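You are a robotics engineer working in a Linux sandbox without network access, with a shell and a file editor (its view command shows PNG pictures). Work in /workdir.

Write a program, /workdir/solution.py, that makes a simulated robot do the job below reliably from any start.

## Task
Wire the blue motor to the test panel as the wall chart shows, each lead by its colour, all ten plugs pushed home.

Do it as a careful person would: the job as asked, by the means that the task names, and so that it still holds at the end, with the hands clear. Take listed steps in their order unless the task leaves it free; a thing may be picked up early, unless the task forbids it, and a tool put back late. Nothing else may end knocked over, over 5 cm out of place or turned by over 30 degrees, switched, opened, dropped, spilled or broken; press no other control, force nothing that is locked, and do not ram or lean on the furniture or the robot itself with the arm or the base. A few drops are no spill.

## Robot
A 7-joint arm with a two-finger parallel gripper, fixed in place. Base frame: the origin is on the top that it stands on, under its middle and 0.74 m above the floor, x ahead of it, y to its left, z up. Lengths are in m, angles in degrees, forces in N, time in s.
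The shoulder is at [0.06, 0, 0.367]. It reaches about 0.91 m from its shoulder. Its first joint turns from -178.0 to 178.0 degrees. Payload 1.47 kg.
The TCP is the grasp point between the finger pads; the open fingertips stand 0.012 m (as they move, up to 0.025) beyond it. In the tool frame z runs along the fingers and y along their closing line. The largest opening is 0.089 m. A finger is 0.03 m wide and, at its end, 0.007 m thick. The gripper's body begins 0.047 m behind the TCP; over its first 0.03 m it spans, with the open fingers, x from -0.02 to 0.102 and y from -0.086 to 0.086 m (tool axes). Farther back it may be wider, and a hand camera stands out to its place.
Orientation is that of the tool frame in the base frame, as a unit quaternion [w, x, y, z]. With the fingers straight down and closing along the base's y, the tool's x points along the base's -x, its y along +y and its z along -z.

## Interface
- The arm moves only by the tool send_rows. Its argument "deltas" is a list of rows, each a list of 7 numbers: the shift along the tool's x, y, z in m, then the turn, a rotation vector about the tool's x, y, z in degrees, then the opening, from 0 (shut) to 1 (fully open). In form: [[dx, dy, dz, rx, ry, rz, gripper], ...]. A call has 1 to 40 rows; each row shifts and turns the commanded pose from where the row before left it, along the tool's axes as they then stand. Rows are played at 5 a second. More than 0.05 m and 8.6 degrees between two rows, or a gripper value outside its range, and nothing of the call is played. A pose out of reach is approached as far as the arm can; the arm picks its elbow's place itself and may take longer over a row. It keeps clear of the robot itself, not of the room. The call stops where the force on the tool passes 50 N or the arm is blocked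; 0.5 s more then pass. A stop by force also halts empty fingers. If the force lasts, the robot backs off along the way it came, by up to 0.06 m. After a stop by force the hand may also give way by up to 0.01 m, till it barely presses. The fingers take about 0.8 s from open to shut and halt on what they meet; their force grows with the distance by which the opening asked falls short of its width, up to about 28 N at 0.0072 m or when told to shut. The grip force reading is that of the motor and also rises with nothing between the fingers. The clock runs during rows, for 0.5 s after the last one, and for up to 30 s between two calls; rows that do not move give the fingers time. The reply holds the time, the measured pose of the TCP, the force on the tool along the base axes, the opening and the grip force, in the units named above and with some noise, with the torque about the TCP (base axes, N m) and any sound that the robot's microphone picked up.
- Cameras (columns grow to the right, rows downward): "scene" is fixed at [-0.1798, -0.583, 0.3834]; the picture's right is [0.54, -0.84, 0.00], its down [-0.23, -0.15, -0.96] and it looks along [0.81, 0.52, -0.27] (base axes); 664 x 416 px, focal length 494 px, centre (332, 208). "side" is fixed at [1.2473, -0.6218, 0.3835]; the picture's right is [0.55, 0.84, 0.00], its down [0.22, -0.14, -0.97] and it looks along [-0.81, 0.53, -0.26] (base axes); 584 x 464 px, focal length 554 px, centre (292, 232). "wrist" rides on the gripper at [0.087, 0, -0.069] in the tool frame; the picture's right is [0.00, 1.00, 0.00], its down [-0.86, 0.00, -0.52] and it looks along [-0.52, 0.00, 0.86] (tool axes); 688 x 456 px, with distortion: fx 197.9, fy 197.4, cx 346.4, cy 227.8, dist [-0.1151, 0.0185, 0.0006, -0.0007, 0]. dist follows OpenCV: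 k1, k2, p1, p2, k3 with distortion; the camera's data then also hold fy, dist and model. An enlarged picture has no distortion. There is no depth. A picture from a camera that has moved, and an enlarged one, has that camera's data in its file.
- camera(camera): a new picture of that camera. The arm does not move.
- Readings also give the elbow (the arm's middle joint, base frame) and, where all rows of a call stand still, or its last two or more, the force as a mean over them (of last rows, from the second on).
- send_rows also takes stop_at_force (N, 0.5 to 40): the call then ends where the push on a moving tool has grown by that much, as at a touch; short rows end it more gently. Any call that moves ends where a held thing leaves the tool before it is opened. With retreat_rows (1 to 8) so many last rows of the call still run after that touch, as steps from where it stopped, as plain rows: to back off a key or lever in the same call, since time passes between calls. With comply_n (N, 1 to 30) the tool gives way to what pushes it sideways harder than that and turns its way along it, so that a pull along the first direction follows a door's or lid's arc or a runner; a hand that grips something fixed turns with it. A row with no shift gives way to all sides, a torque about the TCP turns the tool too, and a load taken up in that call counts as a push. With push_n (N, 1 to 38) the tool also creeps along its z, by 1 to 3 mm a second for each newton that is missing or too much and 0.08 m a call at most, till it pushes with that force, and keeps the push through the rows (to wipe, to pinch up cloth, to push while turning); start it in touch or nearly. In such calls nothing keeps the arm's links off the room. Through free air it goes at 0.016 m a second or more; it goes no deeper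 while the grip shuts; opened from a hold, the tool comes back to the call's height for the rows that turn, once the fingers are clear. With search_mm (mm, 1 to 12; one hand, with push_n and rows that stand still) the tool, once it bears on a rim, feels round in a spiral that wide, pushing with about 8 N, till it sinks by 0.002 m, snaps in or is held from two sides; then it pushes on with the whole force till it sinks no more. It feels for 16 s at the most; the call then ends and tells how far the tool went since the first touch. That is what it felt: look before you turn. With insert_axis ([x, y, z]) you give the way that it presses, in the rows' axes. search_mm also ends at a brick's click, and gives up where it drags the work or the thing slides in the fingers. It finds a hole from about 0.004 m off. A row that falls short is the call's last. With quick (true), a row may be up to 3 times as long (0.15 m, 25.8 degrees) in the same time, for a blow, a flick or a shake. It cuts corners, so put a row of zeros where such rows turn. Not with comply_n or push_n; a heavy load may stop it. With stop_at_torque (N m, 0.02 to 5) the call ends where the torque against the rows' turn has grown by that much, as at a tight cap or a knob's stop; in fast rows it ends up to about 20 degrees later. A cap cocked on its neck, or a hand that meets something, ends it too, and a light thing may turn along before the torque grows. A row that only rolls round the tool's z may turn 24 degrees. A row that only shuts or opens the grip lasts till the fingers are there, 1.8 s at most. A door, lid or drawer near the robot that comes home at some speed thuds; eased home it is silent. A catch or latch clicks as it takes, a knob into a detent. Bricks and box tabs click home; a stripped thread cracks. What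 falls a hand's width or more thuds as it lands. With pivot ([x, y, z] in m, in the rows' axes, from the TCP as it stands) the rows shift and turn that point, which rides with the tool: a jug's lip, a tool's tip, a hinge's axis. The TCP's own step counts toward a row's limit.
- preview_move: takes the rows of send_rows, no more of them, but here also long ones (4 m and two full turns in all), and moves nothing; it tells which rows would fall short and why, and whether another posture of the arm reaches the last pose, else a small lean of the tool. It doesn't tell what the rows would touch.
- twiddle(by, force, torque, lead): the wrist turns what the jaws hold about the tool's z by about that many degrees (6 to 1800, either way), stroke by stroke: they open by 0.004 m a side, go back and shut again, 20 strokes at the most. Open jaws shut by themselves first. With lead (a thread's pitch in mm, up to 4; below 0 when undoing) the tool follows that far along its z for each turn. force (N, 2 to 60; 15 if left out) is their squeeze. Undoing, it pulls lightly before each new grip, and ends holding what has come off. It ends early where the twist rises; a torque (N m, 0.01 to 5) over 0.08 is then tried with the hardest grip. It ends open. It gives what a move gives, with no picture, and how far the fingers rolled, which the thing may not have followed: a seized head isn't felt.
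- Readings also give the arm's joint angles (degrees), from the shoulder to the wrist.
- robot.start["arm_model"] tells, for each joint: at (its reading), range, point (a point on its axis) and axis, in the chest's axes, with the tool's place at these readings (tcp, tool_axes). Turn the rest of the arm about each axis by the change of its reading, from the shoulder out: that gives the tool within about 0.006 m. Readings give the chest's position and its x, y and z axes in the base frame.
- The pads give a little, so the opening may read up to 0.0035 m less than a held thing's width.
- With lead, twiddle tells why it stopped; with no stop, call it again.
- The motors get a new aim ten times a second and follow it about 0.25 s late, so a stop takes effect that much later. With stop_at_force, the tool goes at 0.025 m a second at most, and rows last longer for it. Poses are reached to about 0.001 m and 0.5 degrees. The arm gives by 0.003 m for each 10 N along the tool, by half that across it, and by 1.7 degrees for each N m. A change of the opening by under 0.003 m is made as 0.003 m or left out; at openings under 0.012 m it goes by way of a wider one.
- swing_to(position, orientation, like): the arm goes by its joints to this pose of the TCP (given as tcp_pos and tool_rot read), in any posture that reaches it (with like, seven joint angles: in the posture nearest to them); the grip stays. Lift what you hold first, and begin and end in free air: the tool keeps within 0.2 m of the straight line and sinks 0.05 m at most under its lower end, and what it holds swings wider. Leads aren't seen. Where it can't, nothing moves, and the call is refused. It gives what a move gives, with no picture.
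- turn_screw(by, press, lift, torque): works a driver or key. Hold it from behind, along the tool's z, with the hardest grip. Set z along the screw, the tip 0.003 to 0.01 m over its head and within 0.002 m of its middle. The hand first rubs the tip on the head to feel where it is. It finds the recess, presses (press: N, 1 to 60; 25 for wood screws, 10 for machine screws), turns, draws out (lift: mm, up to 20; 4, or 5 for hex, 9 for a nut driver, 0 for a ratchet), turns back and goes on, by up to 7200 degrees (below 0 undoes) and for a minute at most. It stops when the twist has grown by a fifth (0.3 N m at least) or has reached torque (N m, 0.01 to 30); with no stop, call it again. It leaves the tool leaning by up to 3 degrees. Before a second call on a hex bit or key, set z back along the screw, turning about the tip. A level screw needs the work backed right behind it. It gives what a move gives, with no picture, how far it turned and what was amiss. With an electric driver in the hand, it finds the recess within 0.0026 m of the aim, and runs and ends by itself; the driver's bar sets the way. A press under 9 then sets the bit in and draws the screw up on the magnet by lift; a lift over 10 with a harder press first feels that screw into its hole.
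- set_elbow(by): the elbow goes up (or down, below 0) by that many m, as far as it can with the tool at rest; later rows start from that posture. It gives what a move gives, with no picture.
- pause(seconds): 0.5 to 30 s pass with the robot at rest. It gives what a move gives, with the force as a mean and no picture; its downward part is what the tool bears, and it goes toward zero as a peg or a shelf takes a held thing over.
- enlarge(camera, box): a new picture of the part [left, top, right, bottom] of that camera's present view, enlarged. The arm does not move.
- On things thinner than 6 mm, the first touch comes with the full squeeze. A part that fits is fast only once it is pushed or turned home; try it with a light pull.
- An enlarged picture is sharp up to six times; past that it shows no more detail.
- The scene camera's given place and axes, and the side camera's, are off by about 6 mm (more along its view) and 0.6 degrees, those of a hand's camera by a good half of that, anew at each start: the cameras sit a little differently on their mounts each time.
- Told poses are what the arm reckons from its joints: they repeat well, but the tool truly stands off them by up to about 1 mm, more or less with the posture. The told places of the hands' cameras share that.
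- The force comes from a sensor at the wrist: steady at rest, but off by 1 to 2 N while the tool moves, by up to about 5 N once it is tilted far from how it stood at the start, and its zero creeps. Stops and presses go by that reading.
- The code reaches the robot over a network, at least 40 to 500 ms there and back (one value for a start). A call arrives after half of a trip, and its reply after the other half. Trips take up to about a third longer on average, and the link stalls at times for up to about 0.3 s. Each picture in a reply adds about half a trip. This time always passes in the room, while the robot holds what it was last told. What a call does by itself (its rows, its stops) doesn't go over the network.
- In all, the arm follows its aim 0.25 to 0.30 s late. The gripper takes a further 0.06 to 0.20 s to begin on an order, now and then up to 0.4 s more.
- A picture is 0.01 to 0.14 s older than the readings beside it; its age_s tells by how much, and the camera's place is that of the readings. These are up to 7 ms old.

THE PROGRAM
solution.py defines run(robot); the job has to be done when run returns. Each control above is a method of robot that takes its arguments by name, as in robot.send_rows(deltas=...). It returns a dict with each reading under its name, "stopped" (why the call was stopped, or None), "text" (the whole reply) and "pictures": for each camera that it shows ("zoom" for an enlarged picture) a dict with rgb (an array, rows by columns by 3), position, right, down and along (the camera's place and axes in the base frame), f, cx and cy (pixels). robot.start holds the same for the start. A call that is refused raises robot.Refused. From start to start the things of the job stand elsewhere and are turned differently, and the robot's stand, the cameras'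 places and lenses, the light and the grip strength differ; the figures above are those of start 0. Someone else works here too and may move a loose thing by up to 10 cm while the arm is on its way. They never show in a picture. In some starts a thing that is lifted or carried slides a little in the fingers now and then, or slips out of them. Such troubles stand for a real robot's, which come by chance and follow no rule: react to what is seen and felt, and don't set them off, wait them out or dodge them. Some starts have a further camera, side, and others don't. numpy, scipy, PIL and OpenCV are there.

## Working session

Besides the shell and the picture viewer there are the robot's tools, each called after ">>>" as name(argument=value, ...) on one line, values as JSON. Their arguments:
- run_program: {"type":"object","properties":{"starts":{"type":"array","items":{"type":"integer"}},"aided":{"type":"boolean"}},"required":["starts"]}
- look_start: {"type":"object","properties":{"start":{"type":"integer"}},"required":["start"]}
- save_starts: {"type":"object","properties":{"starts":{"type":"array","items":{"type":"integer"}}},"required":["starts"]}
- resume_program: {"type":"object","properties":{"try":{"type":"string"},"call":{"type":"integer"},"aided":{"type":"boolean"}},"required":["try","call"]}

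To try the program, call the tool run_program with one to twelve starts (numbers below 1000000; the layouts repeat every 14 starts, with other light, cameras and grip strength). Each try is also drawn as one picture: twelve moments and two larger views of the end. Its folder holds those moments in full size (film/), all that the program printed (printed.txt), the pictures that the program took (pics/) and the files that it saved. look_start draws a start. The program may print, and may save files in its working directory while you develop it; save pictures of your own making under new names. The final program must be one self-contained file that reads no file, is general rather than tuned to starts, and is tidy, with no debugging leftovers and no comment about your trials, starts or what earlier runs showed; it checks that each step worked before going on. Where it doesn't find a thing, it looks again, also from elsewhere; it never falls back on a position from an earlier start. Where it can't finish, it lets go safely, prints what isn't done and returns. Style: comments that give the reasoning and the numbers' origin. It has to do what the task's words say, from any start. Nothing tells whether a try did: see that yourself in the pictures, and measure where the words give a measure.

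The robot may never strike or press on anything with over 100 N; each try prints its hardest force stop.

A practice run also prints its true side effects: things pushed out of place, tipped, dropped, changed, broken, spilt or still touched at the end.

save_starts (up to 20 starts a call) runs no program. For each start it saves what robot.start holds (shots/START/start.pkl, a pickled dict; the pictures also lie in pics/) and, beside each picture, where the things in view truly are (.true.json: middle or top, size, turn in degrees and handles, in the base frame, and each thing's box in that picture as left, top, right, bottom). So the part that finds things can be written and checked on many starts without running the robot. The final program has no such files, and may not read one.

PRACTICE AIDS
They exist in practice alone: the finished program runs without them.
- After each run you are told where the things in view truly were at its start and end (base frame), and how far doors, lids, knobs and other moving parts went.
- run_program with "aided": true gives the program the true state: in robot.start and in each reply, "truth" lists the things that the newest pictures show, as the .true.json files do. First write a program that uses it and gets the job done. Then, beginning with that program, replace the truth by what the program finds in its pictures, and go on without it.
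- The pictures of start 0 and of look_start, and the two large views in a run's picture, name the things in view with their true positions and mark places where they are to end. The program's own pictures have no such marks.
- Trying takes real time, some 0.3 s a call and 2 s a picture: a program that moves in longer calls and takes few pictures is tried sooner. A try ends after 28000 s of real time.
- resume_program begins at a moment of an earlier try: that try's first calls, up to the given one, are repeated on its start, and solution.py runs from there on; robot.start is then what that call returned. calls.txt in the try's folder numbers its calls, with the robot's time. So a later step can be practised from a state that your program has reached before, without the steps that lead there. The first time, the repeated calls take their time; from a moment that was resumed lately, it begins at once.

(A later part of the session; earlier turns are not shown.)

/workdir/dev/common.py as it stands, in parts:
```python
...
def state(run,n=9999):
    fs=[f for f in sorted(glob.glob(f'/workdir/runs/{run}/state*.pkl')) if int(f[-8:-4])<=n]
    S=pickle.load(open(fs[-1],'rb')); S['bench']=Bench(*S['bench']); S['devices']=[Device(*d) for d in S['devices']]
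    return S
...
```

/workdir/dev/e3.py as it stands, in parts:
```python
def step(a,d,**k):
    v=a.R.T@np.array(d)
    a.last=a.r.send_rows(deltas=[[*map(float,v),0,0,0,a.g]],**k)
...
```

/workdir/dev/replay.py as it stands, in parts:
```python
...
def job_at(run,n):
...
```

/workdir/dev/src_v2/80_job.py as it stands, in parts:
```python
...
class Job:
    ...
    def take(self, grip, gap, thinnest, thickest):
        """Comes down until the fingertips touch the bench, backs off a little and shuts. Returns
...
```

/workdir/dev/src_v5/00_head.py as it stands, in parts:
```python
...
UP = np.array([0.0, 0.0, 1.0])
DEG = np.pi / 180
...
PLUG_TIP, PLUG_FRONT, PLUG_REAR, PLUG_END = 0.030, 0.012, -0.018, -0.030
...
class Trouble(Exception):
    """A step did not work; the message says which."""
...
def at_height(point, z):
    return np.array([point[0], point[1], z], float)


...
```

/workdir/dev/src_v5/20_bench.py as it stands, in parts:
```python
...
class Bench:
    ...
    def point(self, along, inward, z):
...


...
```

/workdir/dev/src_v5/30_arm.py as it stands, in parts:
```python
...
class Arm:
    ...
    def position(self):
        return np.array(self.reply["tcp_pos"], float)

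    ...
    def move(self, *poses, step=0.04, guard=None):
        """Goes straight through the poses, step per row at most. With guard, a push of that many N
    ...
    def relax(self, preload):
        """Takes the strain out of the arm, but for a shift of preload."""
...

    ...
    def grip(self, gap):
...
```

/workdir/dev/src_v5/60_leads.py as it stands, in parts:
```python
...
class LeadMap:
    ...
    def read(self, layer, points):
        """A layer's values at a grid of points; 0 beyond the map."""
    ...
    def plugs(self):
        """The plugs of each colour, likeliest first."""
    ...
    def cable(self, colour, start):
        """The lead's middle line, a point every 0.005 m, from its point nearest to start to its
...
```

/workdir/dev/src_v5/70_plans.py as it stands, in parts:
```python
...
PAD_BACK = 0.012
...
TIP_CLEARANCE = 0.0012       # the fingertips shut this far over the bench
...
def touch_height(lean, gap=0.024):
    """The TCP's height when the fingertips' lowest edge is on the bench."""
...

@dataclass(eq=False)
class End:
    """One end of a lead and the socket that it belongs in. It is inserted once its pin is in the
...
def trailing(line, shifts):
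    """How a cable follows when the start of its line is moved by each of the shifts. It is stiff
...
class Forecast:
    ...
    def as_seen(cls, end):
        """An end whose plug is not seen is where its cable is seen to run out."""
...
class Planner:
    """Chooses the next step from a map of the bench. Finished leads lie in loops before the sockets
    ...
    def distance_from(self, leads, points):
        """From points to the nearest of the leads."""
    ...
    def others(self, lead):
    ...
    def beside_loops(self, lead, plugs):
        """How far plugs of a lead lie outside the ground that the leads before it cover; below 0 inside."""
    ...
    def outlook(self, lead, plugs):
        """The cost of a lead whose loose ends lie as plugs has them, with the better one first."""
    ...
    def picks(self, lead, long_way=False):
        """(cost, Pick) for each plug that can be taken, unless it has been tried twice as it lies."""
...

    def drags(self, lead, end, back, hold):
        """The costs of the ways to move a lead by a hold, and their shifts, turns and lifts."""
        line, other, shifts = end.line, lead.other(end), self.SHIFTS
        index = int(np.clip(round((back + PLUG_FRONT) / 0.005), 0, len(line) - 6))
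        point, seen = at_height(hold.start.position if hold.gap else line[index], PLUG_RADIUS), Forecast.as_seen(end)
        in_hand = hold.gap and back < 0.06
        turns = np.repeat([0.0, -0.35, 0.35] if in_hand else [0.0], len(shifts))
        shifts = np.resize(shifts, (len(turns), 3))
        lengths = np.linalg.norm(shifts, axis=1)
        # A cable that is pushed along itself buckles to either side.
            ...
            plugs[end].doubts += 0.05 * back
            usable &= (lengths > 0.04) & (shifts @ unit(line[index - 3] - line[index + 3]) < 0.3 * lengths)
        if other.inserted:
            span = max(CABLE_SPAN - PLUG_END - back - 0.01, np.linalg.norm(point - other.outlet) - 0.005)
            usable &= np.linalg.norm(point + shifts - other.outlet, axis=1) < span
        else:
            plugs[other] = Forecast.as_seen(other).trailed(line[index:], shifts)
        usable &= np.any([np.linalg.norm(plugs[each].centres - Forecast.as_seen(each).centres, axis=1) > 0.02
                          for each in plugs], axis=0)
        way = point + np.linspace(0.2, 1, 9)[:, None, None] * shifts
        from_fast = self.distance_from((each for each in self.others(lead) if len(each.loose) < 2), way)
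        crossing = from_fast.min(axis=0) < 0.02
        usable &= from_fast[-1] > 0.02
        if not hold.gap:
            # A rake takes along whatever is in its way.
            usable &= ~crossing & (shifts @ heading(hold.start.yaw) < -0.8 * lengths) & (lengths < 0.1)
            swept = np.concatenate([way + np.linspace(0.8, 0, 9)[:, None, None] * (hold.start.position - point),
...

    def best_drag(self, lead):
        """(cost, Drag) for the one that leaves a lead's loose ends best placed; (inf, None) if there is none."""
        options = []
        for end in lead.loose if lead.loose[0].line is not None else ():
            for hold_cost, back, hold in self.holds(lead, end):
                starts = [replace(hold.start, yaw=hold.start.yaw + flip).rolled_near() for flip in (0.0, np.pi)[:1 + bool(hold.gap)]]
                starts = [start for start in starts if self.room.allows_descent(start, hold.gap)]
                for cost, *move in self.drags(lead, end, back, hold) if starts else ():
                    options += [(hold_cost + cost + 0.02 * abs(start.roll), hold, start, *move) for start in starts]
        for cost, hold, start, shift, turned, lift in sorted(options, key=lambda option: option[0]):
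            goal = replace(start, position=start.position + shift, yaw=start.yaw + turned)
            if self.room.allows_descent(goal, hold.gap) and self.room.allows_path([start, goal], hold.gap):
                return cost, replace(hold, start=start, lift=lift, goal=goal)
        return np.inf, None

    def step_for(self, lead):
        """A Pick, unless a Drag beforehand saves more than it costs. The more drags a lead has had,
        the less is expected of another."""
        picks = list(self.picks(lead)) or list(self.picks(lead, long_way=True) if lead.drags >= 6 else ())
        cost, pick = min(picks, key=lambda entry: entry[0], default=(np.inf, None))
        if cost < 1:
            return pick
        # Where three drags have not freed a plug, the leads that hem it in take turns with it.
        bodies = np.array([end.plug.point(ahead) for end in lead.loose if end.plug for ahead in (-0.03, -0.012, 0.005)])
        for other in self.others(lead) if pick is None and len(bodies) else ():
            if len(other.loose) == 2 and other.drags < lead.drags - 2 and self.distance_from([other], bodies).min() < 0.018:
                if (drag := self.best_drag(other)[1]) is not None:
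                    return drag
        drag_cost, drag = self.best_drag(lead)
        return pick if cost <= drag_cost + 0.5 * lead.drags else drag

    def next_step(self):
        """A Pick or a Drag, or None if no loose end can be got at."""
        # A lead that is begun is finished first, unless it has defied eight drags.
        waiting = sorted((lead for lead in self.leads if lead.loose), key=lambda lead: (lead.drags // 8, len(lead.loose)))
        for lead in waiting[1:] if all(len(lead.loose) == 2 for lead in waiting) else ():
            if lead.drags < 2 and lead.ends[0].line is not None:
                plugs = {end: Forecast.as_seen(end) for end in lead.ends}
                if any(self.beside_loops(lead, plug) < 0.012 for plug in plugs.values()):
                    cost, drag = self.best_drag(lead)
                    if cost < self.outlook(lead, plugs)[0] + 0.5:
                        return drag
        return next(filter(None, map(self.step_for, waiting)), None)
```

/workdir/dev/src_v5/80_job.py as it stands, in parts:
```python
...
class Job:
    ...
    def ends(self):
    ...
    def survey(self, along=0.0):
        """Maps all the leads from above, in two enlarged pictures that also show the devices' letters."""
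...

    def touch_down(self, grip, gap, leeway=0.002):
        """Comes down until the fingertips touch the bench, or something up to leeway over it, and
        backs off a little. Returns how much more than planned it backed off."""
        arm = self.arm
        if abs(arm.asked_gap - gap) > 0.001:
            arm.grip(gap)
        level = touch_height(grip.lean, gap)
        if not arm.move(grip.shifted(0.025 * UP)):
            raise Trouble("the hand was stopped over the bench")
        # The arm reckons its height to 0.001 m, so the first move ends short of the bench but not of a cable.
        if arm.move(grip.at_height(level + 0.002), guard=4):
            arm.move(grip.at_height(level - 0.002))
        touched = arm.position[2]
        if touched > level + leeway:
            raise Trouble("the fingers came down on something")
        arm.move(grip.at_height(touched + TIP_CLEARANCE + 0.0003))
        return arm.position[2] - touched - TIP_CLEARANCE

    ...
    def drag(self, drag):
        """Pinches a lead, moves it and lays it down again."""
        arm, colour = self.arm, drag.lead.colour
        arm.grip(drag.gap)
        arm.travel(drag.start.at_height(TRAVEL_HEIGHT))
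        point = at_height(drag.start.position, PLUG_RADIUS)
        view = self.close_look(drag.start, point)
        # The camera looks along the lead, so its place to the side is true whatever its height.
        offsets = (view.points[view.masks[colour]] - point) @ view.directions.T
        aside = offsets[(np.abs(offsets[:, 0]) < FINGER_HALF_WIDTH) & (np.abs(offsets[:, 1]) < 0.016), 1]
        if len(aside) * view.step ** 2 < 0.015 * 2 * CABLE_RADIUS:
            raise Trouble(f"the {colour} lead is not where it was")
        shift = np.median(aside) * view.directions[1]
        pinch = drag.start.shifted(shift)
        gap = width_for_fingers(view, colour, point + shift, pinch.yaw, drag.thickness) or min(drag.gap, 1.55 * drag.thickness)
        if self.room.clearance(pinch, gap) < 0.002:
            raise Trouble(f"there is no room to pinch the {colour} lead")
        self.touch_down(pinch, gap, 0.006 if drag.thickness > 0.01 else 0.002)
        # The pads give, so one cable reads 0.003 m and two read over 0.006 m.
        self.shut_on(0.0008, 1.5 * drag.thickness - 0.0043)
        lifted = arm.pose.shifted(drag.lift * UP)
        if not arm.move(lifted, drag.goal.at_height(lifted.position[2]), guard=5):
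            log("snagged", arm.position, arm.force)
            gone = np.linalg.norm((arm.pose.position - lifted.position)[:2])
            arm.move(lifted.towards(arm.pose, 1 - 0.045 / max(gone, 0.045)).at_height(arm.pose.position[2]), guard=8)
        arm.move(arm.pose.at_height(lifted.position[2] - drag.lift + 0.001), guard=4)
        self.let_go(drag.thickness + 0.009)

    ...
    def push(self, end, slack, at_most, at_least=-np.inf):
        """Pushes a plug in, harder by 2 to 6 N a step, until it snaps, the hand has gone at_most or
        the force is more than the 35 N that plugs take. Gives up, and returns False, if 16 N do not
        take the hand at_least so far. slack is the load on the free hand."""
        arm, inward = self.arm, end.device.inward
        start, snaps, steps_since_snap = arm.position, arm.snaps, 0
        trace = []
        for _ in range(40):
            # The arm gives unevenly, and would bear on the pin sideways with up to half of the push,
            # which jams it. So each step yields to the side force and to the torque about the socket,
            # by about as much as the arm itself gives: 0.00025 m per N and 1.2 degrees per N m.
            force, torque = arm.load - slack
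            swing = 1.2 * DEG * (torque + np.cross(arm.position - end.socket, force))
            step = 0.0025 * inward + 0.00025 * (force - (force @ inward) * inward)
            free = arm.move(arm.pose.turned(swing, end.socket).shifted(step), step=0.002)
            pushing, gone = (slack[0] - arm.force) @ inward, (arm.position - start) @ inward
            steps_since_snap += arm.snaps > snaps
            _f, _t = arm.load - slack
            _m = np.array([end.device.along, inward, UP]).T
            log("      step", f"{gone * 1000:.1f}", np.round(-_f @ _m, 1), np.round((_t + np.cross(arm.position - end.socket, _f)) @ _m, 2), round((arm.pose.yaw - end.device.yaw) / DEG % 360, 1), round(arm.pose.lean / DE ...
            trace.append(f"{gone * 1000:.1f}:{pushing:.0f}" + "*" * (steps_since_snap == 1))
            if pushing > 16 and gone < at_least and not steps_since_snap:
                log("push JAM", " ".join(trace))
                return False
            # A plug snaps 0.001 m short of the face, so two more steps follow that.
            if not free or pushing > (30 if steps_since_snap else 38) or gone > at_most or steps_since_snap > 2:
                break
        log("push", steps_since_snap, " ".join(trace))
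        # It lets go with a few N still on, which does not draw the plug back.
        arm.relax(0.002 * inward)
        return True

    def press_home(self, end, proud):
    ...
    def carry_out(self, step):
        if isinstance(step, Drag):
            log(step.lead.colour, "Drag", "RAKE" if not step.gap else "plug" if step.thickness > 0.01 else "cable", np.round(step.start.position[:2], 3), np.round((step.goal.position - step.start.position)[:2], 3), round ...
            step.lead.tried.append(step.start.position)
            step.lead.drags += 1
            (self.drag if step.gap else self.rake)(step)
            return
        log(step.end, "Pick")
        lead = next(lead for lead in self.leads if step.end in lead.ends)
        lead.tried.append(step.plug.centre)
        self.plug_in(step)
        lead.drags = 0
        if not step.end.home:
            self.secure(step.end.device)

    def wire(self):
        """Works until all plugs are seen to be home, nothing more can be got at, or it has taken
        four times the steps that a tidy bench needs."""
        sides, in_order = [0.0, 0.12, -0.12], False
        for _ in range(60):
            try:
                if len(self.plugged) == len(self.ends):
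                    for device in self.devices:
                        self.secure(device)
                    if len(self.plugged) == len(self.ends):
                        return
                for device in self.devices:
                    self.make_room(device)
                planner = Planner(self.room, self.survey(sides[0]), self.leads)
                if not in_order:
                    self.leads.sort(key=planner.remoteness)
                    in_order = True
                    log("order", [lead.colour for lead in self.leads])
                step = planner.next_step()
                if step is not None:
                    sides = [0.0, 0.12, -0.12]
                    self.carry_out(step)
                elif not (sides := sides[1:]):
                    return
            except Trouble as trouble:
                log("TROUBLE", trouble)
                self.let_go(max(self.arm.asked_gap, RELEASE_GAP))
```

```bash
cd /workdir; python - <<'EOF'
import re
def sub(path, old, new, count=1):
    s=open(path).read()
    assert s.count(old)>=1, (path, old)
    assert count!=1 or s.count(old)==1, (path, old, s.count(old))
    open(path,'w').write(s.replace(old,new))
J='src/80_job.py'; P='src/70_plans.py'
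# strip logging
s=open(J).read()
s=re.sub(r'^\s*log\(.*\)\n','',s,flags=re.M)
for line in ['        trace = []\n','            _f, _t = arm.load - slack\n','            _m = np.array([end.device.along, inward, UP]).T\n','            trace.append(f"{gone * 1000:.1f}:{pushing:.0f}" + "*" * (steps_since_snap == 1))\n']:
    assert line in s; s=s.replace(line,'')
open(J,'w').write(s)

sub(J,'''    def touch_down(self, grip, gap, leeway=0.002):''','''    def touch_down(self, grip, gap, leeway=0.0026):''')
sub(J,'''        # The arm reckons its height to 0.001 m, so the first move ends short of the bench but not of a cable.
        if arm.move(grip.at_height(level + 0.002), guard=4):
''','''        # The arm reckons its height to 0.001 m, so the slow move ends short of the bench but not of
        # a cable. One that is only grazed rolls aside, which is why the move is made twice.
        if any(arm.move(grip.at_height(level + 0.002), step=0.0025, guard=4) for _ in range(2)):
''')
sub(J,'''self.touch_down(pinch, gap, 0.006 if drag.thickness > 0.01 else 0.002)''','''# A plug can be pinched by fingers that stand on a cable.
        self.touch_down(pinch, gap, 0.006 if drag.thickness > 0.01 else 0.0026)''')
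sub(J,'''        # It lets go with a few N still on, which does not draw the plug back.
        arm.relax(0.002 * inward)
        return True
''','''        # It lets go with a few N still on, which does not draw the plug back.
        arm.relax(0.002 * inward)
        return steps_since_snap > 0 or pushing > 4
''')
sub(J,'''the force is more than the 35 N that plugs take. Gives up, and returns False, if 16 N do not
        take the hand at_least so far. slack is the load on the free hand."""''','''the force is more than the 35 N that plugs take. Returns False if 16 N do not take the hand
        at_least so far, or if it meets nothing at all. slack is the load on the free hand."""''')
sub(J,'''        if isinstance(step, Drag):
            step.lead.tried.append(step.start.position)
            step.lead.drags += 1
            (self.drag if step.gap else self.rake)(step)
            return
''','''        if isinstance(step, Drag):
            # Until it has worked, a hold counts double against its place.
            step.lead.tried += [step.start.position] * 2
            step.lead.drags += 1
            (self.drag if step.gap else self.rake)(step)
            step.lead.tried.pop()
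            return
''')
sub(J,'''four times the steps''','''five times the steps''')
sub(J,'''for _ in range(60):''','''for _ in range(75):''')
sub(J,'''except Trouble as trouble:''','''except Trouble:''')

sub(P,'''    def drags(self, lead, end, back, hold):
        """The costs of the ways to move a lead by a hold, and their shifts, turns and lifts."""''','''    def drags(self, lead, end, back, hold, movers):
        """The costs of the ways to move a lead by a hold, and their shifts, turns and lifts. Each
        moves the plug of one of the ends in movers."""''')
sub(P,'''                          for each in plugs], axis=0)''','''                          for each in movers], axis=0)''')
sub(P,'''    def best_drag(self, lead):''','''    def best_drag(self, lead, movers):''')
sub(P,'''self.drags(lead, end, back, hold) if''','''self.drags(lead, end, back, hold, movers) if''')
sub(P,'''        bodies = np.array([end.plug.point(ahead) for end in lead.loose if end.plug for ahead in (-0.03, -0.012, 0.005)])
        for other in self.others(lead) if pick is None and len(bodies) else ():
            if len(other.loose) == 2 and other.drags < lead.drags - 2 and self.distance_from([other], bodies).min() < 0.018:
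                if (drag := self.best_drag(other)[1]) is not None:
                    return drag
        drag_cost, drag = self.best_drag(lead)
''','''        for other, end in self.neighbours(lead) if pick is None else ():
            if other.drags < lead.drags - 2 and (drag := self.best_drag(other, [end])[1]) is not None:
                return drag
        drag_cost, drag = self.best_drag(lead, lead.loose)
''')
sub(P,'''    def step_for(self, lead):''','''    def neighbours(self, lead):
        """The unplugged leads that leave no room for a finger beside one of a lead's loose plugs,
        each with its end on that side."""
        for plug, other in itertools.product([end.plug for end in lead.loose if end.plug], self.others(lead)):
            body = np.array([plug.point(ahead) for ahead in (PLUG_END, -PAD_BACK, PLUG_FRONT / 2)])
            if len(other.loose) == 2 and other.ends[0].line is not None and self.distance_from([other], body).min() < 0.018:
                yield other, min(other.ends, key=lambda end: np.linalg.norm(end.line[0] - plug.centre))

    def step_for(self, lead):''')
sub(P,'''cost, drag = self.best_drag(lead)''','''cost, drag = self.best_drag(lead, lead.loose)''')
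EOF
cat > dev/debug.py <<'EOF'


# ---- development only
import pickle as _pickle
_JOB=[None]; _N=[0]
def log(*a):
    j=_JOB[0]
    if j is None: return
    with open('log.txt','a') as f: print(f"[{_N[0]} t{j.arm.reply['clock']:.0f}]",*a,file=f)
class _Spy:
    def __init__(s,robot): s.__dict__['r']=robot
    def __getattr__(s,k):
        v=getattr(s.r,k)
        if k in ('start','Refused') or not callable(v): return v
        def f(**kw):
            _N[0]+=1
            r=v(**kw)
            with open('trace.txt','a') as g:
                print(_N[0],k,{a:b for a,b in kw.items() if a not in ('deltas','orientation','like')},len(kw.get('deltas',[])),'t',r.get('clock'),r.get('tcp_pos'),'F',r.get('force'),'gap',r.get('finger_gap'),'J',r.get('joint angles'),'STOP' if r.get('stopped') else '',r.get('stopped') or '',[l for l in r['text'].splitlines() if 'heard' in l or 'short' in l or 'reach' in l],file=g)
            if k=='enlarge':
                a=_JOB[0].arm
                _pickle.dump(dict(data=r['pictures']['zoom'],tcp=a.position,axes=a.axes,gap=a.gap,mount=a.mount,pose=(a.pose.position,a.pose.yaw,a.pose.lean),truth=r.get('truth')),open(f'look{_N[0]:04d}.pkl','wb'))
            return r
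        return f
_init=Job.__init__
def _i(self,robot):
    _init(self,_Spy(robot)); _JOB[0]=self
Job.__init__=_i
_pinit=Planner.__init__
def _p(self,room,view,leads):
    j=_JOB[0]
    _pickle.dump(dict(bench=(j.bench.centre,j.bench.yaw),devices=[(d.centre,d.yaw,d.name,0,d.lettering) for d in j.devices],mount=j.arm.mount,
        leads=[(l.colour,[(e.device.name,e.index,e.inserted,e.home) for e in l.ends],l.tried,l.drags) for l in leads],n=_SURVEY[0]),open(f'state{_SURVEY[0]:04d}.pkl','wb'))
    _pinit(self,room,view,leads)
Planner.__init__=_p
_SURVEY=[0]
_survey=Job.survey
def _s(self,*a):
    _ov=self.overlook
    def ov(*a,**k):
        _ov(*a,**k); _SURVEY[0]=_N[0]+2
    self.overlook=ov
    try: return _survey(self,*a)
    finally: del self.overlook
Job.survey=_s
def _wrap(name,before=None,after=None):
    old=getattr(Job,name)
    def new(self,*a,**k):
        m=before(self,*a,**k) if before else None
        r=old(self,*a,**k)
        if after: after(self,m,r,*a,**k)
        return r
    setattr(Job,name,new)
def _step(self,step):
    if isinstance(step,Drag): log(step.lead.colour,"Drag","RAKE" if not step.gap else "plug" if step.thickness>0.01 else "cable",np.round(step.start.position[:2],3),np.round((step.goal.position-step.start.position)[:2],3),round((step.goal.yaw-step.start.yaw)/DEG),"HIGH" if step.lift>0.05 else "")
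    else: log(step.end,"Pick")
_wrap('carry_out',_step)
_wrap('relocate',lambda s,d:(d.centre,d.yaw),lambda s,m,r,d:log('relocated',d.name,np.round(d.centre-m[0],4),round((d.yaw-m[1])/DEG,1)))
_wrap('inspect',None,lambda s,m,r,d,h:log('inspect',d.name,{e.colour:round(g*1000,1) for e,g in r.items()}))
_wrap('push',lambda s,*a,**k:s.arm.snaps,lambda s,m,r,*a,**k:log('push','ok' if r else 'JAM','snaps',s.arm.snaps-m))
_wrap('insert',lambda s,*a:_N[0],lambda s,m,r,e,aim:log('insert',r,'calls',_N[0]-m,'miss',np.round((s.arm.position-aim.position)@np.array([e.device.along,e.device.inward,UP]).T,4)))
_wrap('press_home',lambda s,e,p:log('boot',e,round(p,4)))
_wrap('touch_down',None,lambda s,m,r,g,gap,*a:log('   down',round(1000*(s.arm.position[2]-TIP_CLEARANCE-0.0003-touch_height(g.lean,gap)),1)))
_wrap('read_wiring',None,lambda s,m,r,l:log('wiring',[(l.colour,[(e.device.name[0],e.index) for e in l.ends]) for l in s.leads]))
_tinit=Trouble.__init__
def _t(self,*a):
    _tinit(self,*a); log('TROUBLE',*a)
Trouble.__init__=_t
_run=run
def run(robot):
    _run(robot)
    _JOB[0].survey()
EOF
cat > dev/sum.sh <<'EOF'
#!/bin/bash
cd /workdir
for d in runs/$1_start*; do f=$d/log.txt; echo "${d#runs/}: t $(tail -1 $f | sed 's/\].*//; s/.* t//') drags $(grep -c Drag $f) picks $(grep -c Pick $f) troubles $(grep -c TROUBLE $f) snaps $(grep -c snap $d/trace.txt) jam $(grep -c JAM $f) boot $(grep -c boot $f) reloc $(grep -c relocated $f) thud $(grep -c thud $d/trace.txt) F50 $(grep -c 'limit at' $d/trace.txt) maxgap $(grep inspect $f | tail -2 | grep -o ': [-0-9.N]*' | tr -d ': ' | sort -g | tail -1)"; done
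grep -h TROUBLE runs/$1_start*/log.txt | sed 's/.*TROUBLE//; s/[0-9.]\+ m/# m/; s/red\|green\|blue\|yellow\|black/C/' | sort | uniq -c
grep -h wiring runs/$1_start*/log.txt | sed 's/.*wiring//' | sort | uniq -c
EOF
dev/build.sh dev/debug.py; cat dev/replay.py | head -40; cat dev/why.py | head -40
```

```text
from common import *
import lib,time
lib.log=lambda *a: None
class R: pass
def job_at(run,n):
    S=state(run,n); r=R(); r.start=pickle.load(open(f"/workdir/shots/{int(run.split('start')[1])%14}/start.pkl",'rb'))
    job=Job(r); job.bench=S['bench']; job.devices=S['devices']; job.room=Room(job.arm.kinematics,job.devices)
    W={d.name:d for d in job.devices}
    if 'leads' in S: job.leads=[Lead(c,[End(c,W[d],i,a,h) for d,i,a,h in E],t,k) for c,E,t,k in S['leads']]
    else: job.leads=[Lead(c,[End(c,W[d],i,h,h) for cc,d,i,h in S['ends'] if cc==c]) for c in COLOURS]
    pics=[look(run,S['n']-1),look(run,S['n'])]
    m=LeadMap(pics,job.room.outlines,job.bench.point(0,0,PLUG_RADIUS),job.bench.yaw-np.pi/2,((-0.52,0.52),(-0.26,0.28)),0.001)
    return job,m,pics,S['n']
if __name__=='__main__':
    ims=[]
    for a in sys.argv[3:]:
        run,ns=a.split(':')
        for n in ns.split(','):
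            job,m,pics,n=job_at(run,int(n)); t=time.time()
            P=Planner(job.room,m,job.leads)
            if not job.plugged and not any(l.tried for l in job.leads): job.leads.sort(key=P.remoteness)
            step=P.next_step()
            print(run,n,''.join(l.colour[2] for l in job.leads).replace('d','r').replace('e','g').replace('u','b').replace('l','y').replace('a','k'),None if step is None else str(step.end) if isinstance(step,Pick) else ('drag',step.lead.colour,step.thickness,round(step.gap,3),float(step.lift),round((step.goal.yaw-step.start.yaw)/DEG)),round(time.time()-t,1))
            loose=[e for e in job.ends if not e.inserted]
            im=np.ascontiguousarray(draw_map(m,pics,[e.plug for e in loose if e.plug],[e.line for e in loose])[::-1])
            px=lambda p: tuple(int(round(v)) for v in (p-m.points[0,0])@m.directions.T/m.step)
            for l in job.leads: cv2.polylines(im,[np.array([px(p) for p in l.loop])],False,PAL[l.colour],1)
            if isinstance(step,Drag): cv2.arrowedLine(im,px(step.start.position),px(step.goal.position),(255,255,255),3)
            if isinstance(step,Pick): cv2.circle(im,px(step.plug.centre),22,(255,255,255),2)
            ims.append(label(im[::-1][40:-40,60:-60],f'{run[4:]} {n}'))
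    tile(ims,int(sys.argv[1]),int(sys.argv[2]))
from replay import *
def why(room,view,end,plug,plugged,forecast=False):
    if plug is None: return 'no plug'
    point=plug.point(-PAD_BACK); out=[f"r{np.linalg.norm((plug.centre-SHOULDER)[:2]):.3f} lk{plug.likeness:.2f}"]
    if view.read(view.inside,point)<0.008: return 'edge'
    free=view.width_free(plug.colour,point,plug.yaw,(-0.017,0.017),1.0 if forecast else 0.0115); out.append(f'free{free*1000:.0f}')
    gap=width_for_fingers(view,plug.colour,point,plug.yaw,0.013) or 0.02
    for lean in (6,12):
        g=gripping(point,plug.yaw,lean*DEG).rolled_near(end.roll)
        ik=[int(room.kinematics.posture(g.at_height(z)) is not None) for z in (g.position[2]-0.005,CARRY_HEIGHT+0.025,TRAVEL_HEIGHT)]
        b=room.bank(end,pin_in_hand(g.lean),(-0.012,0.018),g.lean,plugged)
        out.append(f"[roll{g.roll/DEG:.0f} clr{room.clearance(g,gap)*1000:.0f} ik{''.join(map(str,ik))} bank{None if b is None else round(b/DEG)} route{int(room.route(g,end,plugged) is not None)}]")
    return ' '.join(out)
if __name__=='__main__':
    colours=sys.argv[1].split(',')
    for a in sys.argv[2:]:
        run,ns=a.split(':')
        for n in ns.split(','):
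            job,m,pics,n=job_at(run,int(n)); P=Planner(job.room,m,job.leads)
            for l in job.leads:
                if l.colour in colours:
                    for e in l.loose:
                        print(run[4:],n,e,why(job.room,m,e,e.plug,P.plugged),'line',None if e.line is None else len(e.line),'hind',e.line is not None and P.hindrance(l,e,Forecast.as_seen(e)).round(2))
                    if l.loose: print('    picks',[round(float(c),2) for c,_ in P.picks(l)],'drag',round(float(P.best_drag(l)[0]),2))
```

```bash
cd /workdir; sed -i 's/P.best_drag(l)\[0\]/P.best_drag(l,l.loose)[0]/' dev/why.py; python dev/replay.py 3 630 020_start45:117,135,162 020_start61:203,238,323 && echo ok
```

```text
020_start45 117 gybkr ('drag', 'blue', 0.013, 0.024, 0.016, -2) 2.3
020_start45 135 gybkr ('drag', 'yellow', 0.013, 0.024, 0.016, -15) 2.2
020_start45 162 gybkr ('drag', 'yellow', 0.013, 0.024, 0.016, 11) 2.5
020_start61 203 gbykr ('drag', 'black', 0.013, 0.024, 0.016, 0) 2.2
020_start61 238 gbykr ('drag', 'black', 0.007, 0.018, 0.016, 0) 2.4
020_start61 323 gbykr ('drag', 'black', 0.013, 0.02, 0.016, 12) 2.3
ok
```

View /workdir/v/a.png

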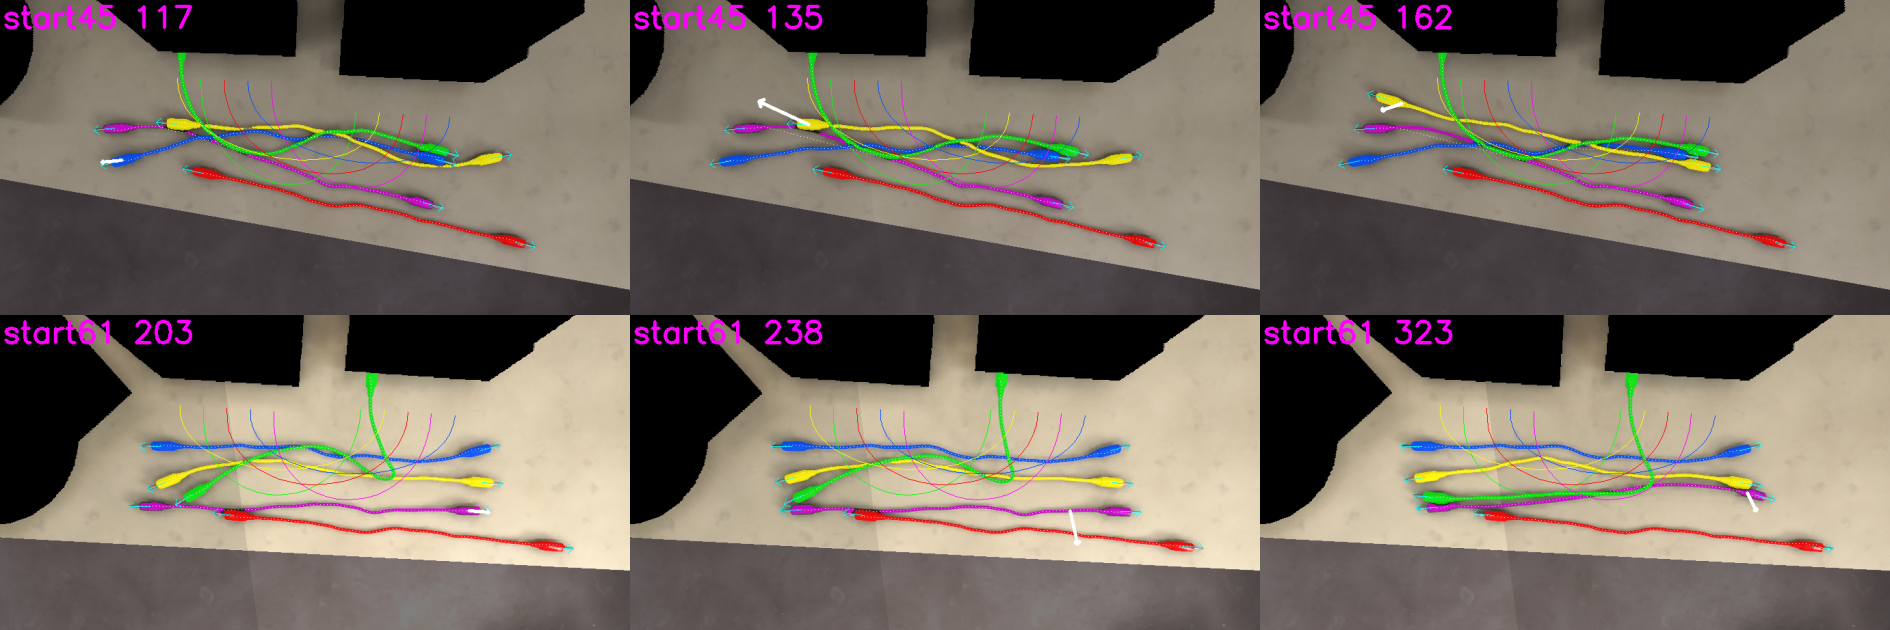

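```bash
cd /workdir; python - <<'EOF'
def sub(path, old, new):
    s=open(path).read()
    assert s.count(old)==1, (path, old, s.count(old))
    open(path,'w').write(s.replace(old,new))
P='src/70_plans.py'
sub(P,'''    def drags(self, lead, end, back, hold, movers):
        """The costs of the ways to move a lead by a hold, and their shifts, turns and lifts. Each
        moves the plug of one of the ends in movers."""''','''    def drags(self, lead, end, back, hold, to_clear):
        """The costs of the ways to move a lead by a hold, and their shifts, turns and lifts."""''')
sub(P,'''for each in movers], axis=0)''','''for each in plugs], axis=0)
        if to_clear is not None:
            costs += 3 * expit((0.028 - passing_distance(line, index, shifts, to_clear)) / 0.005)''')
sub(P,'''    def best_drag(self, lead, movers):
        """(cost, Drag) for the one that leaves a lead's loose ends best placed; (inf, None) if there is none."""''','''    def best_drag(self, lead, to_clear=None):
        """(cost, Drag) for the one that leaves a lead's loose ends best placed, and takes it away
        from the points to_clear; (inf, None) if there is none."""''')
sub(P,'hold, movers) if','hold, to_clear) if')
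sub(P,'''        for other, end in self.neighbours(lead) if pick is None else ():
            if other.drags < lead.drags - 2 and (drag := self.best_drag(other, [end])[1]) is not None:
                return drag
        drag_cost, drag = self.best_drag(lead, lead.loose)
''','''        for other, body in self.neighbours(lead) if pick is None else ():
            if other.drags < lead.drags - 2 and (drag := self.best_drag(other, body)[1]) is not None:
                return drag
        drag_cost, drag = self.best_drag(lead)
''')
sub(P,'''each with its end on that side."""''','''each with points along that plug."""''')
sub(P,'''            if len(other.loose) == 2 and other.ends[0].line is not None and self.distance_from([other], body).min() < 0.018:
                yield other, min(other.ends, key=lambda end: np.linalg.norm(end.line[0] - plug.centre))
''','''            if len(other.loose) == 2 and self.distance_from([other], body).min() < 0.018:
                yield other, body
''')
sub(P,'cost, drag = self.best_drag(lead, lead.loose)','cost, drag = self.best_drag(lead)')
sub(P,'''@dataclass
class Forecast:''','''def passing_distance(line, index, shifts, points):
    """How near to the points a cable will lie when its point index is moved by each of the shifts."""
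    chains = [trailing(part, shifts) for part in (line[index::-1], line[index:]) if len(part) > 5]
    links = np.concatenate([np.linspace(chain[:, :-1], chain[:, 1:], 6) for chain in chains], axis=2)
    return np.linalg.norm(links[..., None, :] - points, axis=-1).min(axis=(0, 2, 3))


@dataclass
class Forecast:''')
EOF
sed -i 's/P.best_drag(l,l.loose)\[0\]/P.best_drag(l)[0]/' dev/why.py; dev/build.sh dev/debug.py;  python dev/replay.py 3 630 020_start45:117,135,162 020_start61:203,238,323 && echo ok
```

```text
020_start45 117 gybkr ('drag', 'blue', 0.013, 0.024, 0.016, -26) 2.6
020_start45 135 gybkr ('drag', 'yellow', 0.013, 0.024, 0.016, 19) 2.5
020_start45 162 gybkr ('drag', 'yellow', 0.007, 0.018, 0.016, 34) 2.5
020_start61 203 gbykr ('drag', 'black', 0.013, 0.024, 0.016, 0) 2.4
020_start61 238 gbykr ('drag', 'black', 0.007, 0.018, 0.016, 0) 2.6
020_start61 323 gbykr ('drag', 'black', 0.013, 0.02, 0.016, 12) 2.6
ok
```

View /workdir/v/a.png

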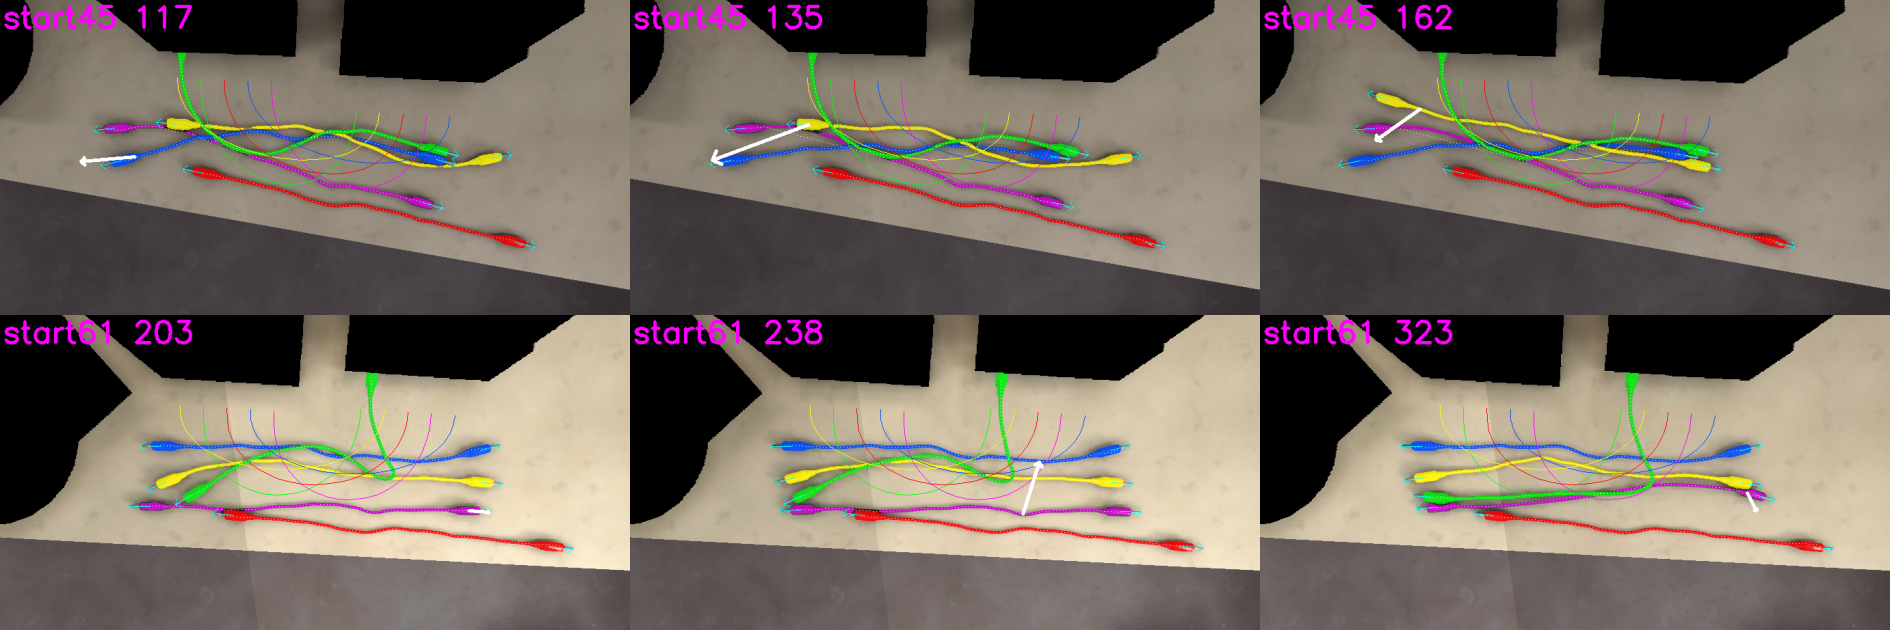

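```bash
cd /workdir; python - <<'EOF'
def sub(path, old, new):
    s=open(path).read()
    assert s.count(old)==1, (path, old, s.count(old))
    open(path,'w').write(s.replace(old,new))
P='src/70_plans.py'
sub(P,'''            costs += 3 * expit((0.028 - passing_distance(line, index, shifts, to_clear)) / 0.005)''',
'''            usable &= passing_distance(line, index, shifts, to_clear) > 0.03''')
sub(P,'''        # Where three drags have not freed a plug, the leads that hem it in take turns with it.
        for other, body in self.neighbours(lead) if pick is None else ():
            if other.drags < lead.drags - 2 and (drag := self.best_drag(other, body)[1]) is not None:
                return drag
''','''        # Where three drags have not freed a plug, the leads that hem it in take turns with it.
        for other, body in self.neighbours(lead) if pick is None else ():
            if other.drags < lead.drags - 2 and (drag := self.drag_within(other, 3.5, body)):
                return drag
''')
sub(P,'''    def neighbours(self, lead):''','''    def drag_within(self, lead, price, to_clear=None):
        """The best Drag of an unplugged lead, if it costs at most price more than leaving it be."""
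        cost, drag = self.best_drag(lead, to_clear)
        if drag is not None and cost < self.outlook(lead, {end: Forecast.as_seen(end) for end in lead.ends})[0] + price:
            return drag
        return None

    def neighbours(self, lead):''')
sub(P,'''                plugs = {end: Forecast.as_seen(end) for end in lead.ends}
                if any(self.beside_loops(lead, plug) < 0.012 for plug in plugs.values()):
                    cost, drag = self.best_drag(lead)
                    if cost < self.outlook(lead, plugs)[0] + 0.5:
                        return drag
''','''                in_danger = any(self.beside_loops(lead, Forecast.as_seen(end)) < 0.012 for end in lead.ends)
                if in_danger and (drag := self.drag_within(lead, 0.5)):
                    return drag
''')
EOF
dev/build.sh dev/debug.py;  python dev/replay.py 3 630 020_start45:117,135,162 020_start61:203,238,323 020_start51:434,451 020_start61:586 && echo ok
```

```text
020_start45 117 gybkr ('drag', 'blue', 0.013, 0.024, 0.016, -26) 2.5
020_start45 135 gybkr ('drag', 'yellow', 0.013, 0.024, 0.016, 19) 2.4
020_start45 162 gybkr ('drag', 'yellow', 0.013, 0.024, 0.016, 14) 2.6
020_start61 203 gbykr ('drag', 'green', 0.013, 0.024, 0.016, 4) 2.9
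020_start61 238 gbykr ('drag', 'black', 0.007, 0.018, 0.016, 1) 2.6
020_start61 323 gbykr ('drag', 'green', 0.013, 0.02, 0.016, -9) 3.2
020_start51 434 gbykr ('drag', 'yellow', 0.013, 0.024, 0.016, 21) 2.5
020_start51 451 gbykr ('drag', 'blue', 0.013, 0.024, 0.016, -7) 1.1
020_start61 586 gbykr ('drag', 'red', 0.013, 0.018, 0.016, -9) 2.3
ok
```

View /workdir/v/a.png

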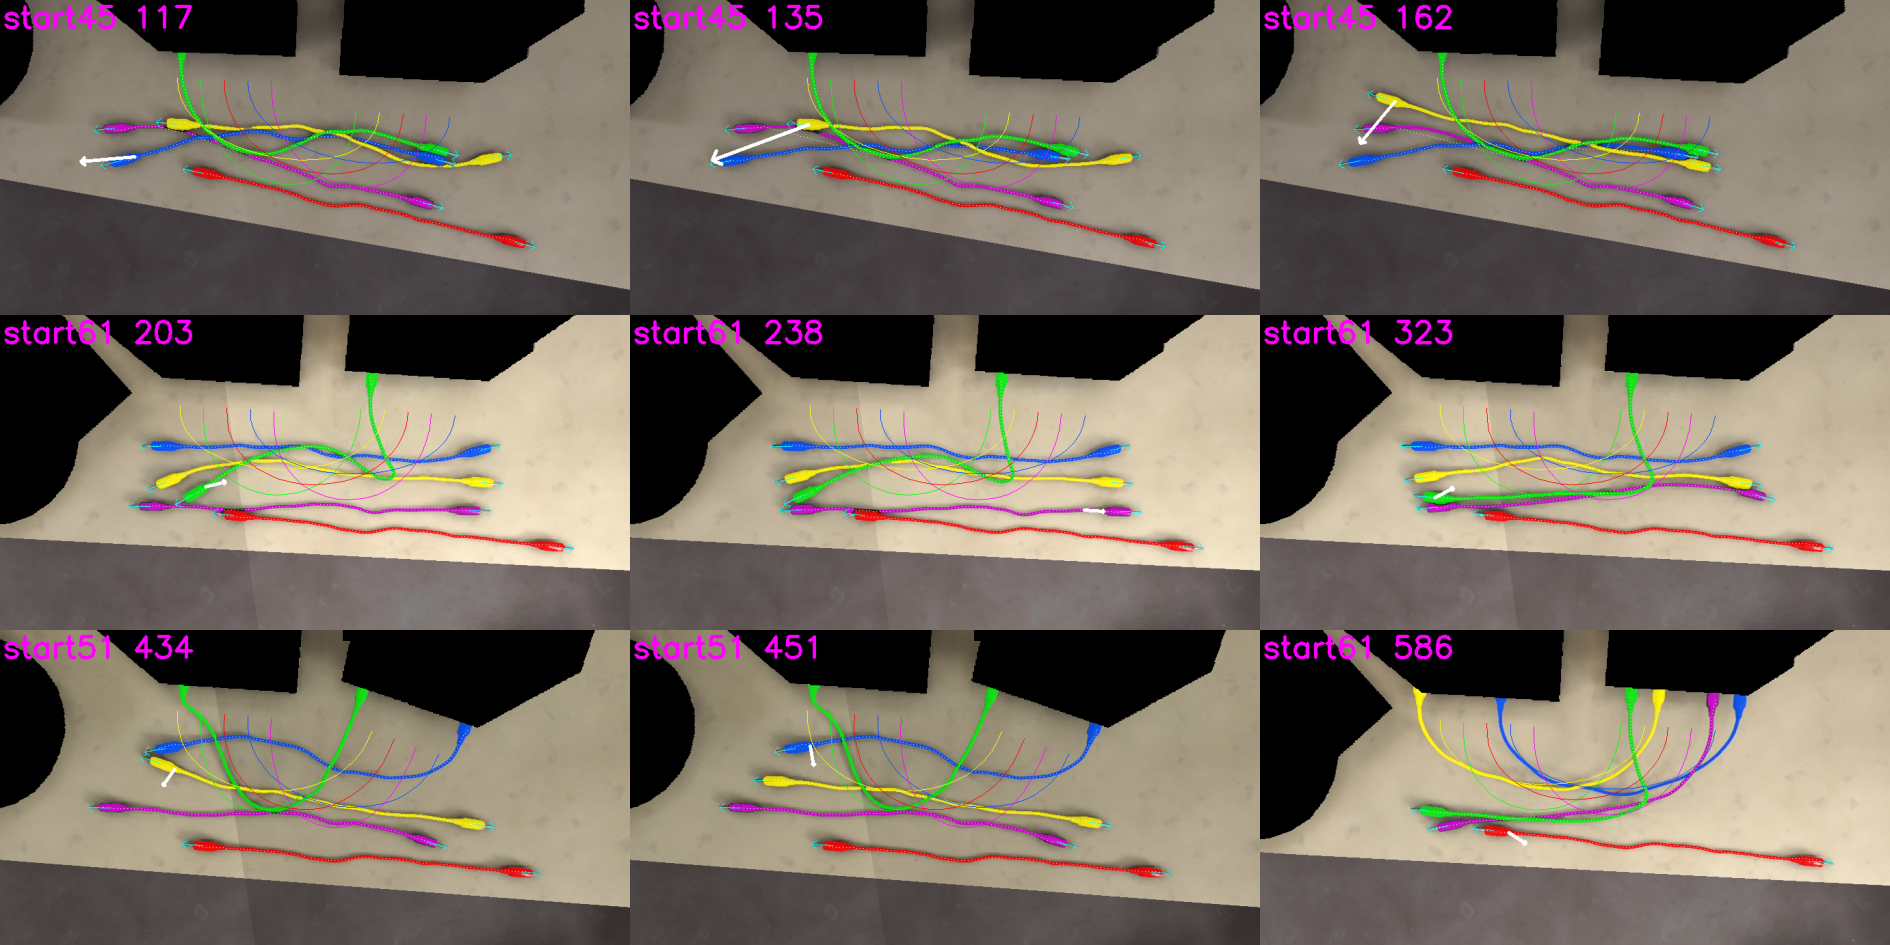

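```bash
cd /workdir; python - <<'EOF'
def sub(path, old, new):
    s=open(path).read()
    assert s.count(old)==1, (path, old, s.count(old))
    open(path,'w').write(s.replace(old,new))
P='src/70_plans.py'
sub(P,'''    def next_step(self):
        """A Pick or a Drag, or None if no loose end can be got at."""
        # A lead that is begun is finished first, unless it has defied eight drags.
        waiting = sorted((lead for lead in self.leads if lead.loose), key=lambda lead: (lead.drags // 8, len(lead.loose)))
''','''    def rank(self, lead):
        """A lead that is begun is finished first, but one that has defied eight drags waits."""
        stuck = lead.drags >= 8 and not any(self.picks(lead))
        return lead.drags // 8 if stuck else 0, len(lead.loose)

    def next_step(self):
        """A Pick or a Drag, or None if no loose end can be got at."""
        waiting = sorted((lead for lead in self.leads if lead.loose), key=self.rank)
''')
EOF
dev/build.sh; awk 'length>120 {print FILENAME":"FNR": "length}' src/*.py | tr '\n' ' '; echo; python -m pyflakes solution.py 2>&1 | head; python - <<'EOF'
import ast,re,collections
s=open('/workdir/solution.py').read(); t=ast.parse(s)
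names=collections.Counter(re.findall(r'\w+',s))
for n in ast.walk(t):
    if isinstance(n,(ast.FunctionDef,ast.ClassDef)) and names[n.name]<2: print('unused def',n.name)
    if isinstance(n,ast.Name) and isinstance(n.ctx,ast.Store) and names[n.id]<2: print('unused name',n.id)
    if isinstance(n,ast.alias) and names[n.asname or n.name]<2: print('unused import',n.name)
    if isinstance(n,ast.Attribute) and isinstance(n.ctx,ast.Store) and names[n.attr]<2: print('unused attr',n.attr)
    if isinstance(n,ast.FunctionDef):
        st={x.id for x in ast.walk(n) if isinstance(x,ast.Name) and isinstance(x.ctx,ast.Store)}|{a.arg for a in n.args.args}
        ld={x.id for x in ast.walk(n) if isinstance(x,ast.Name) and isinstance(x.ctx,ast.Load)}
        if st-ld-{'_','self','cls'}: print(n.name,st-ld-{'_','self','cls'})
EOF
```

```text
src/30_arm.py:195: 123 src/40_devices.py:163: 122 src/40_devices.py:180: 125 src/50_chart.py:83: 124 src/60_leads.py:73: 123 src/60_leads.py:136: 124 src/60_leads.py:161: 123 src/70_plans.py:248: 121 src/70_plans.py:279: 122 src/70_plans.py:294: 127 src/70_plans.py:378: 125 src/70_plans.py:388: 126 src/70_plans.py:397: 131 src/70_plans.py:415: 128 src/70_plans.py:429: 125 src/70_plans.py:479: 126 src/70_plans.py:487: 133 src/80_job.py:83: 122 src/80_job.py:116: 127 src/80_job.py:127: 125 src/80_job.py:130: 127 src/80_job.py:140: 124 src/80_job.py:151: 124 src/80_job.py:159: 126 src/80_job.py:233: 127 src/80_job.py:258: 128 src/80_job.py:348: 124 
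python3.13: No module named pyflakes
glyph {'count'}
chart_rows {'count'}
unused def __str__
```

```bash
cd /workdir; cp -r src dev/src_v6; cat > dev/regress.py <<'EOF'
from replay import *
import glob,re
out=[]
for run in ('020_start45','020_start51','020_start61','020_start37','020_start56'):
    ns=sorted(int(re.search(r'state(\d+)',f)[1]) for f in glob.glob(f'/workdir/runs/{run}/state*.pkl'))
    for n in ns[::2]:
        job,m,pics,n=job_at(run,n)
        P=Planner(job.room,m,job.leads)
        if not job.plugged and not any(l.tried for l in job.leads): job.leads.sort(key=P.remoteness)
        s=P.next_step()
        print(run,n,None if s is None else (str(s.end),np.round(s.grip.position,4),round(s.gap,4)) if isinstance(s,Pick) else (s.lead.colour,np.round(s.start.position,4),np.round(s.goal.position,4),round(float(s.goal.yaw),3),round(s.gap,4),float(s.lift)))
EOF
time python dev/regress.py > v/reg_a.txt; wc -l v/reg_a.txt
```

```text
68 v/reg_a.txt
real	1m49.883s
user	1m49.795s
sys	0m1.128s
```

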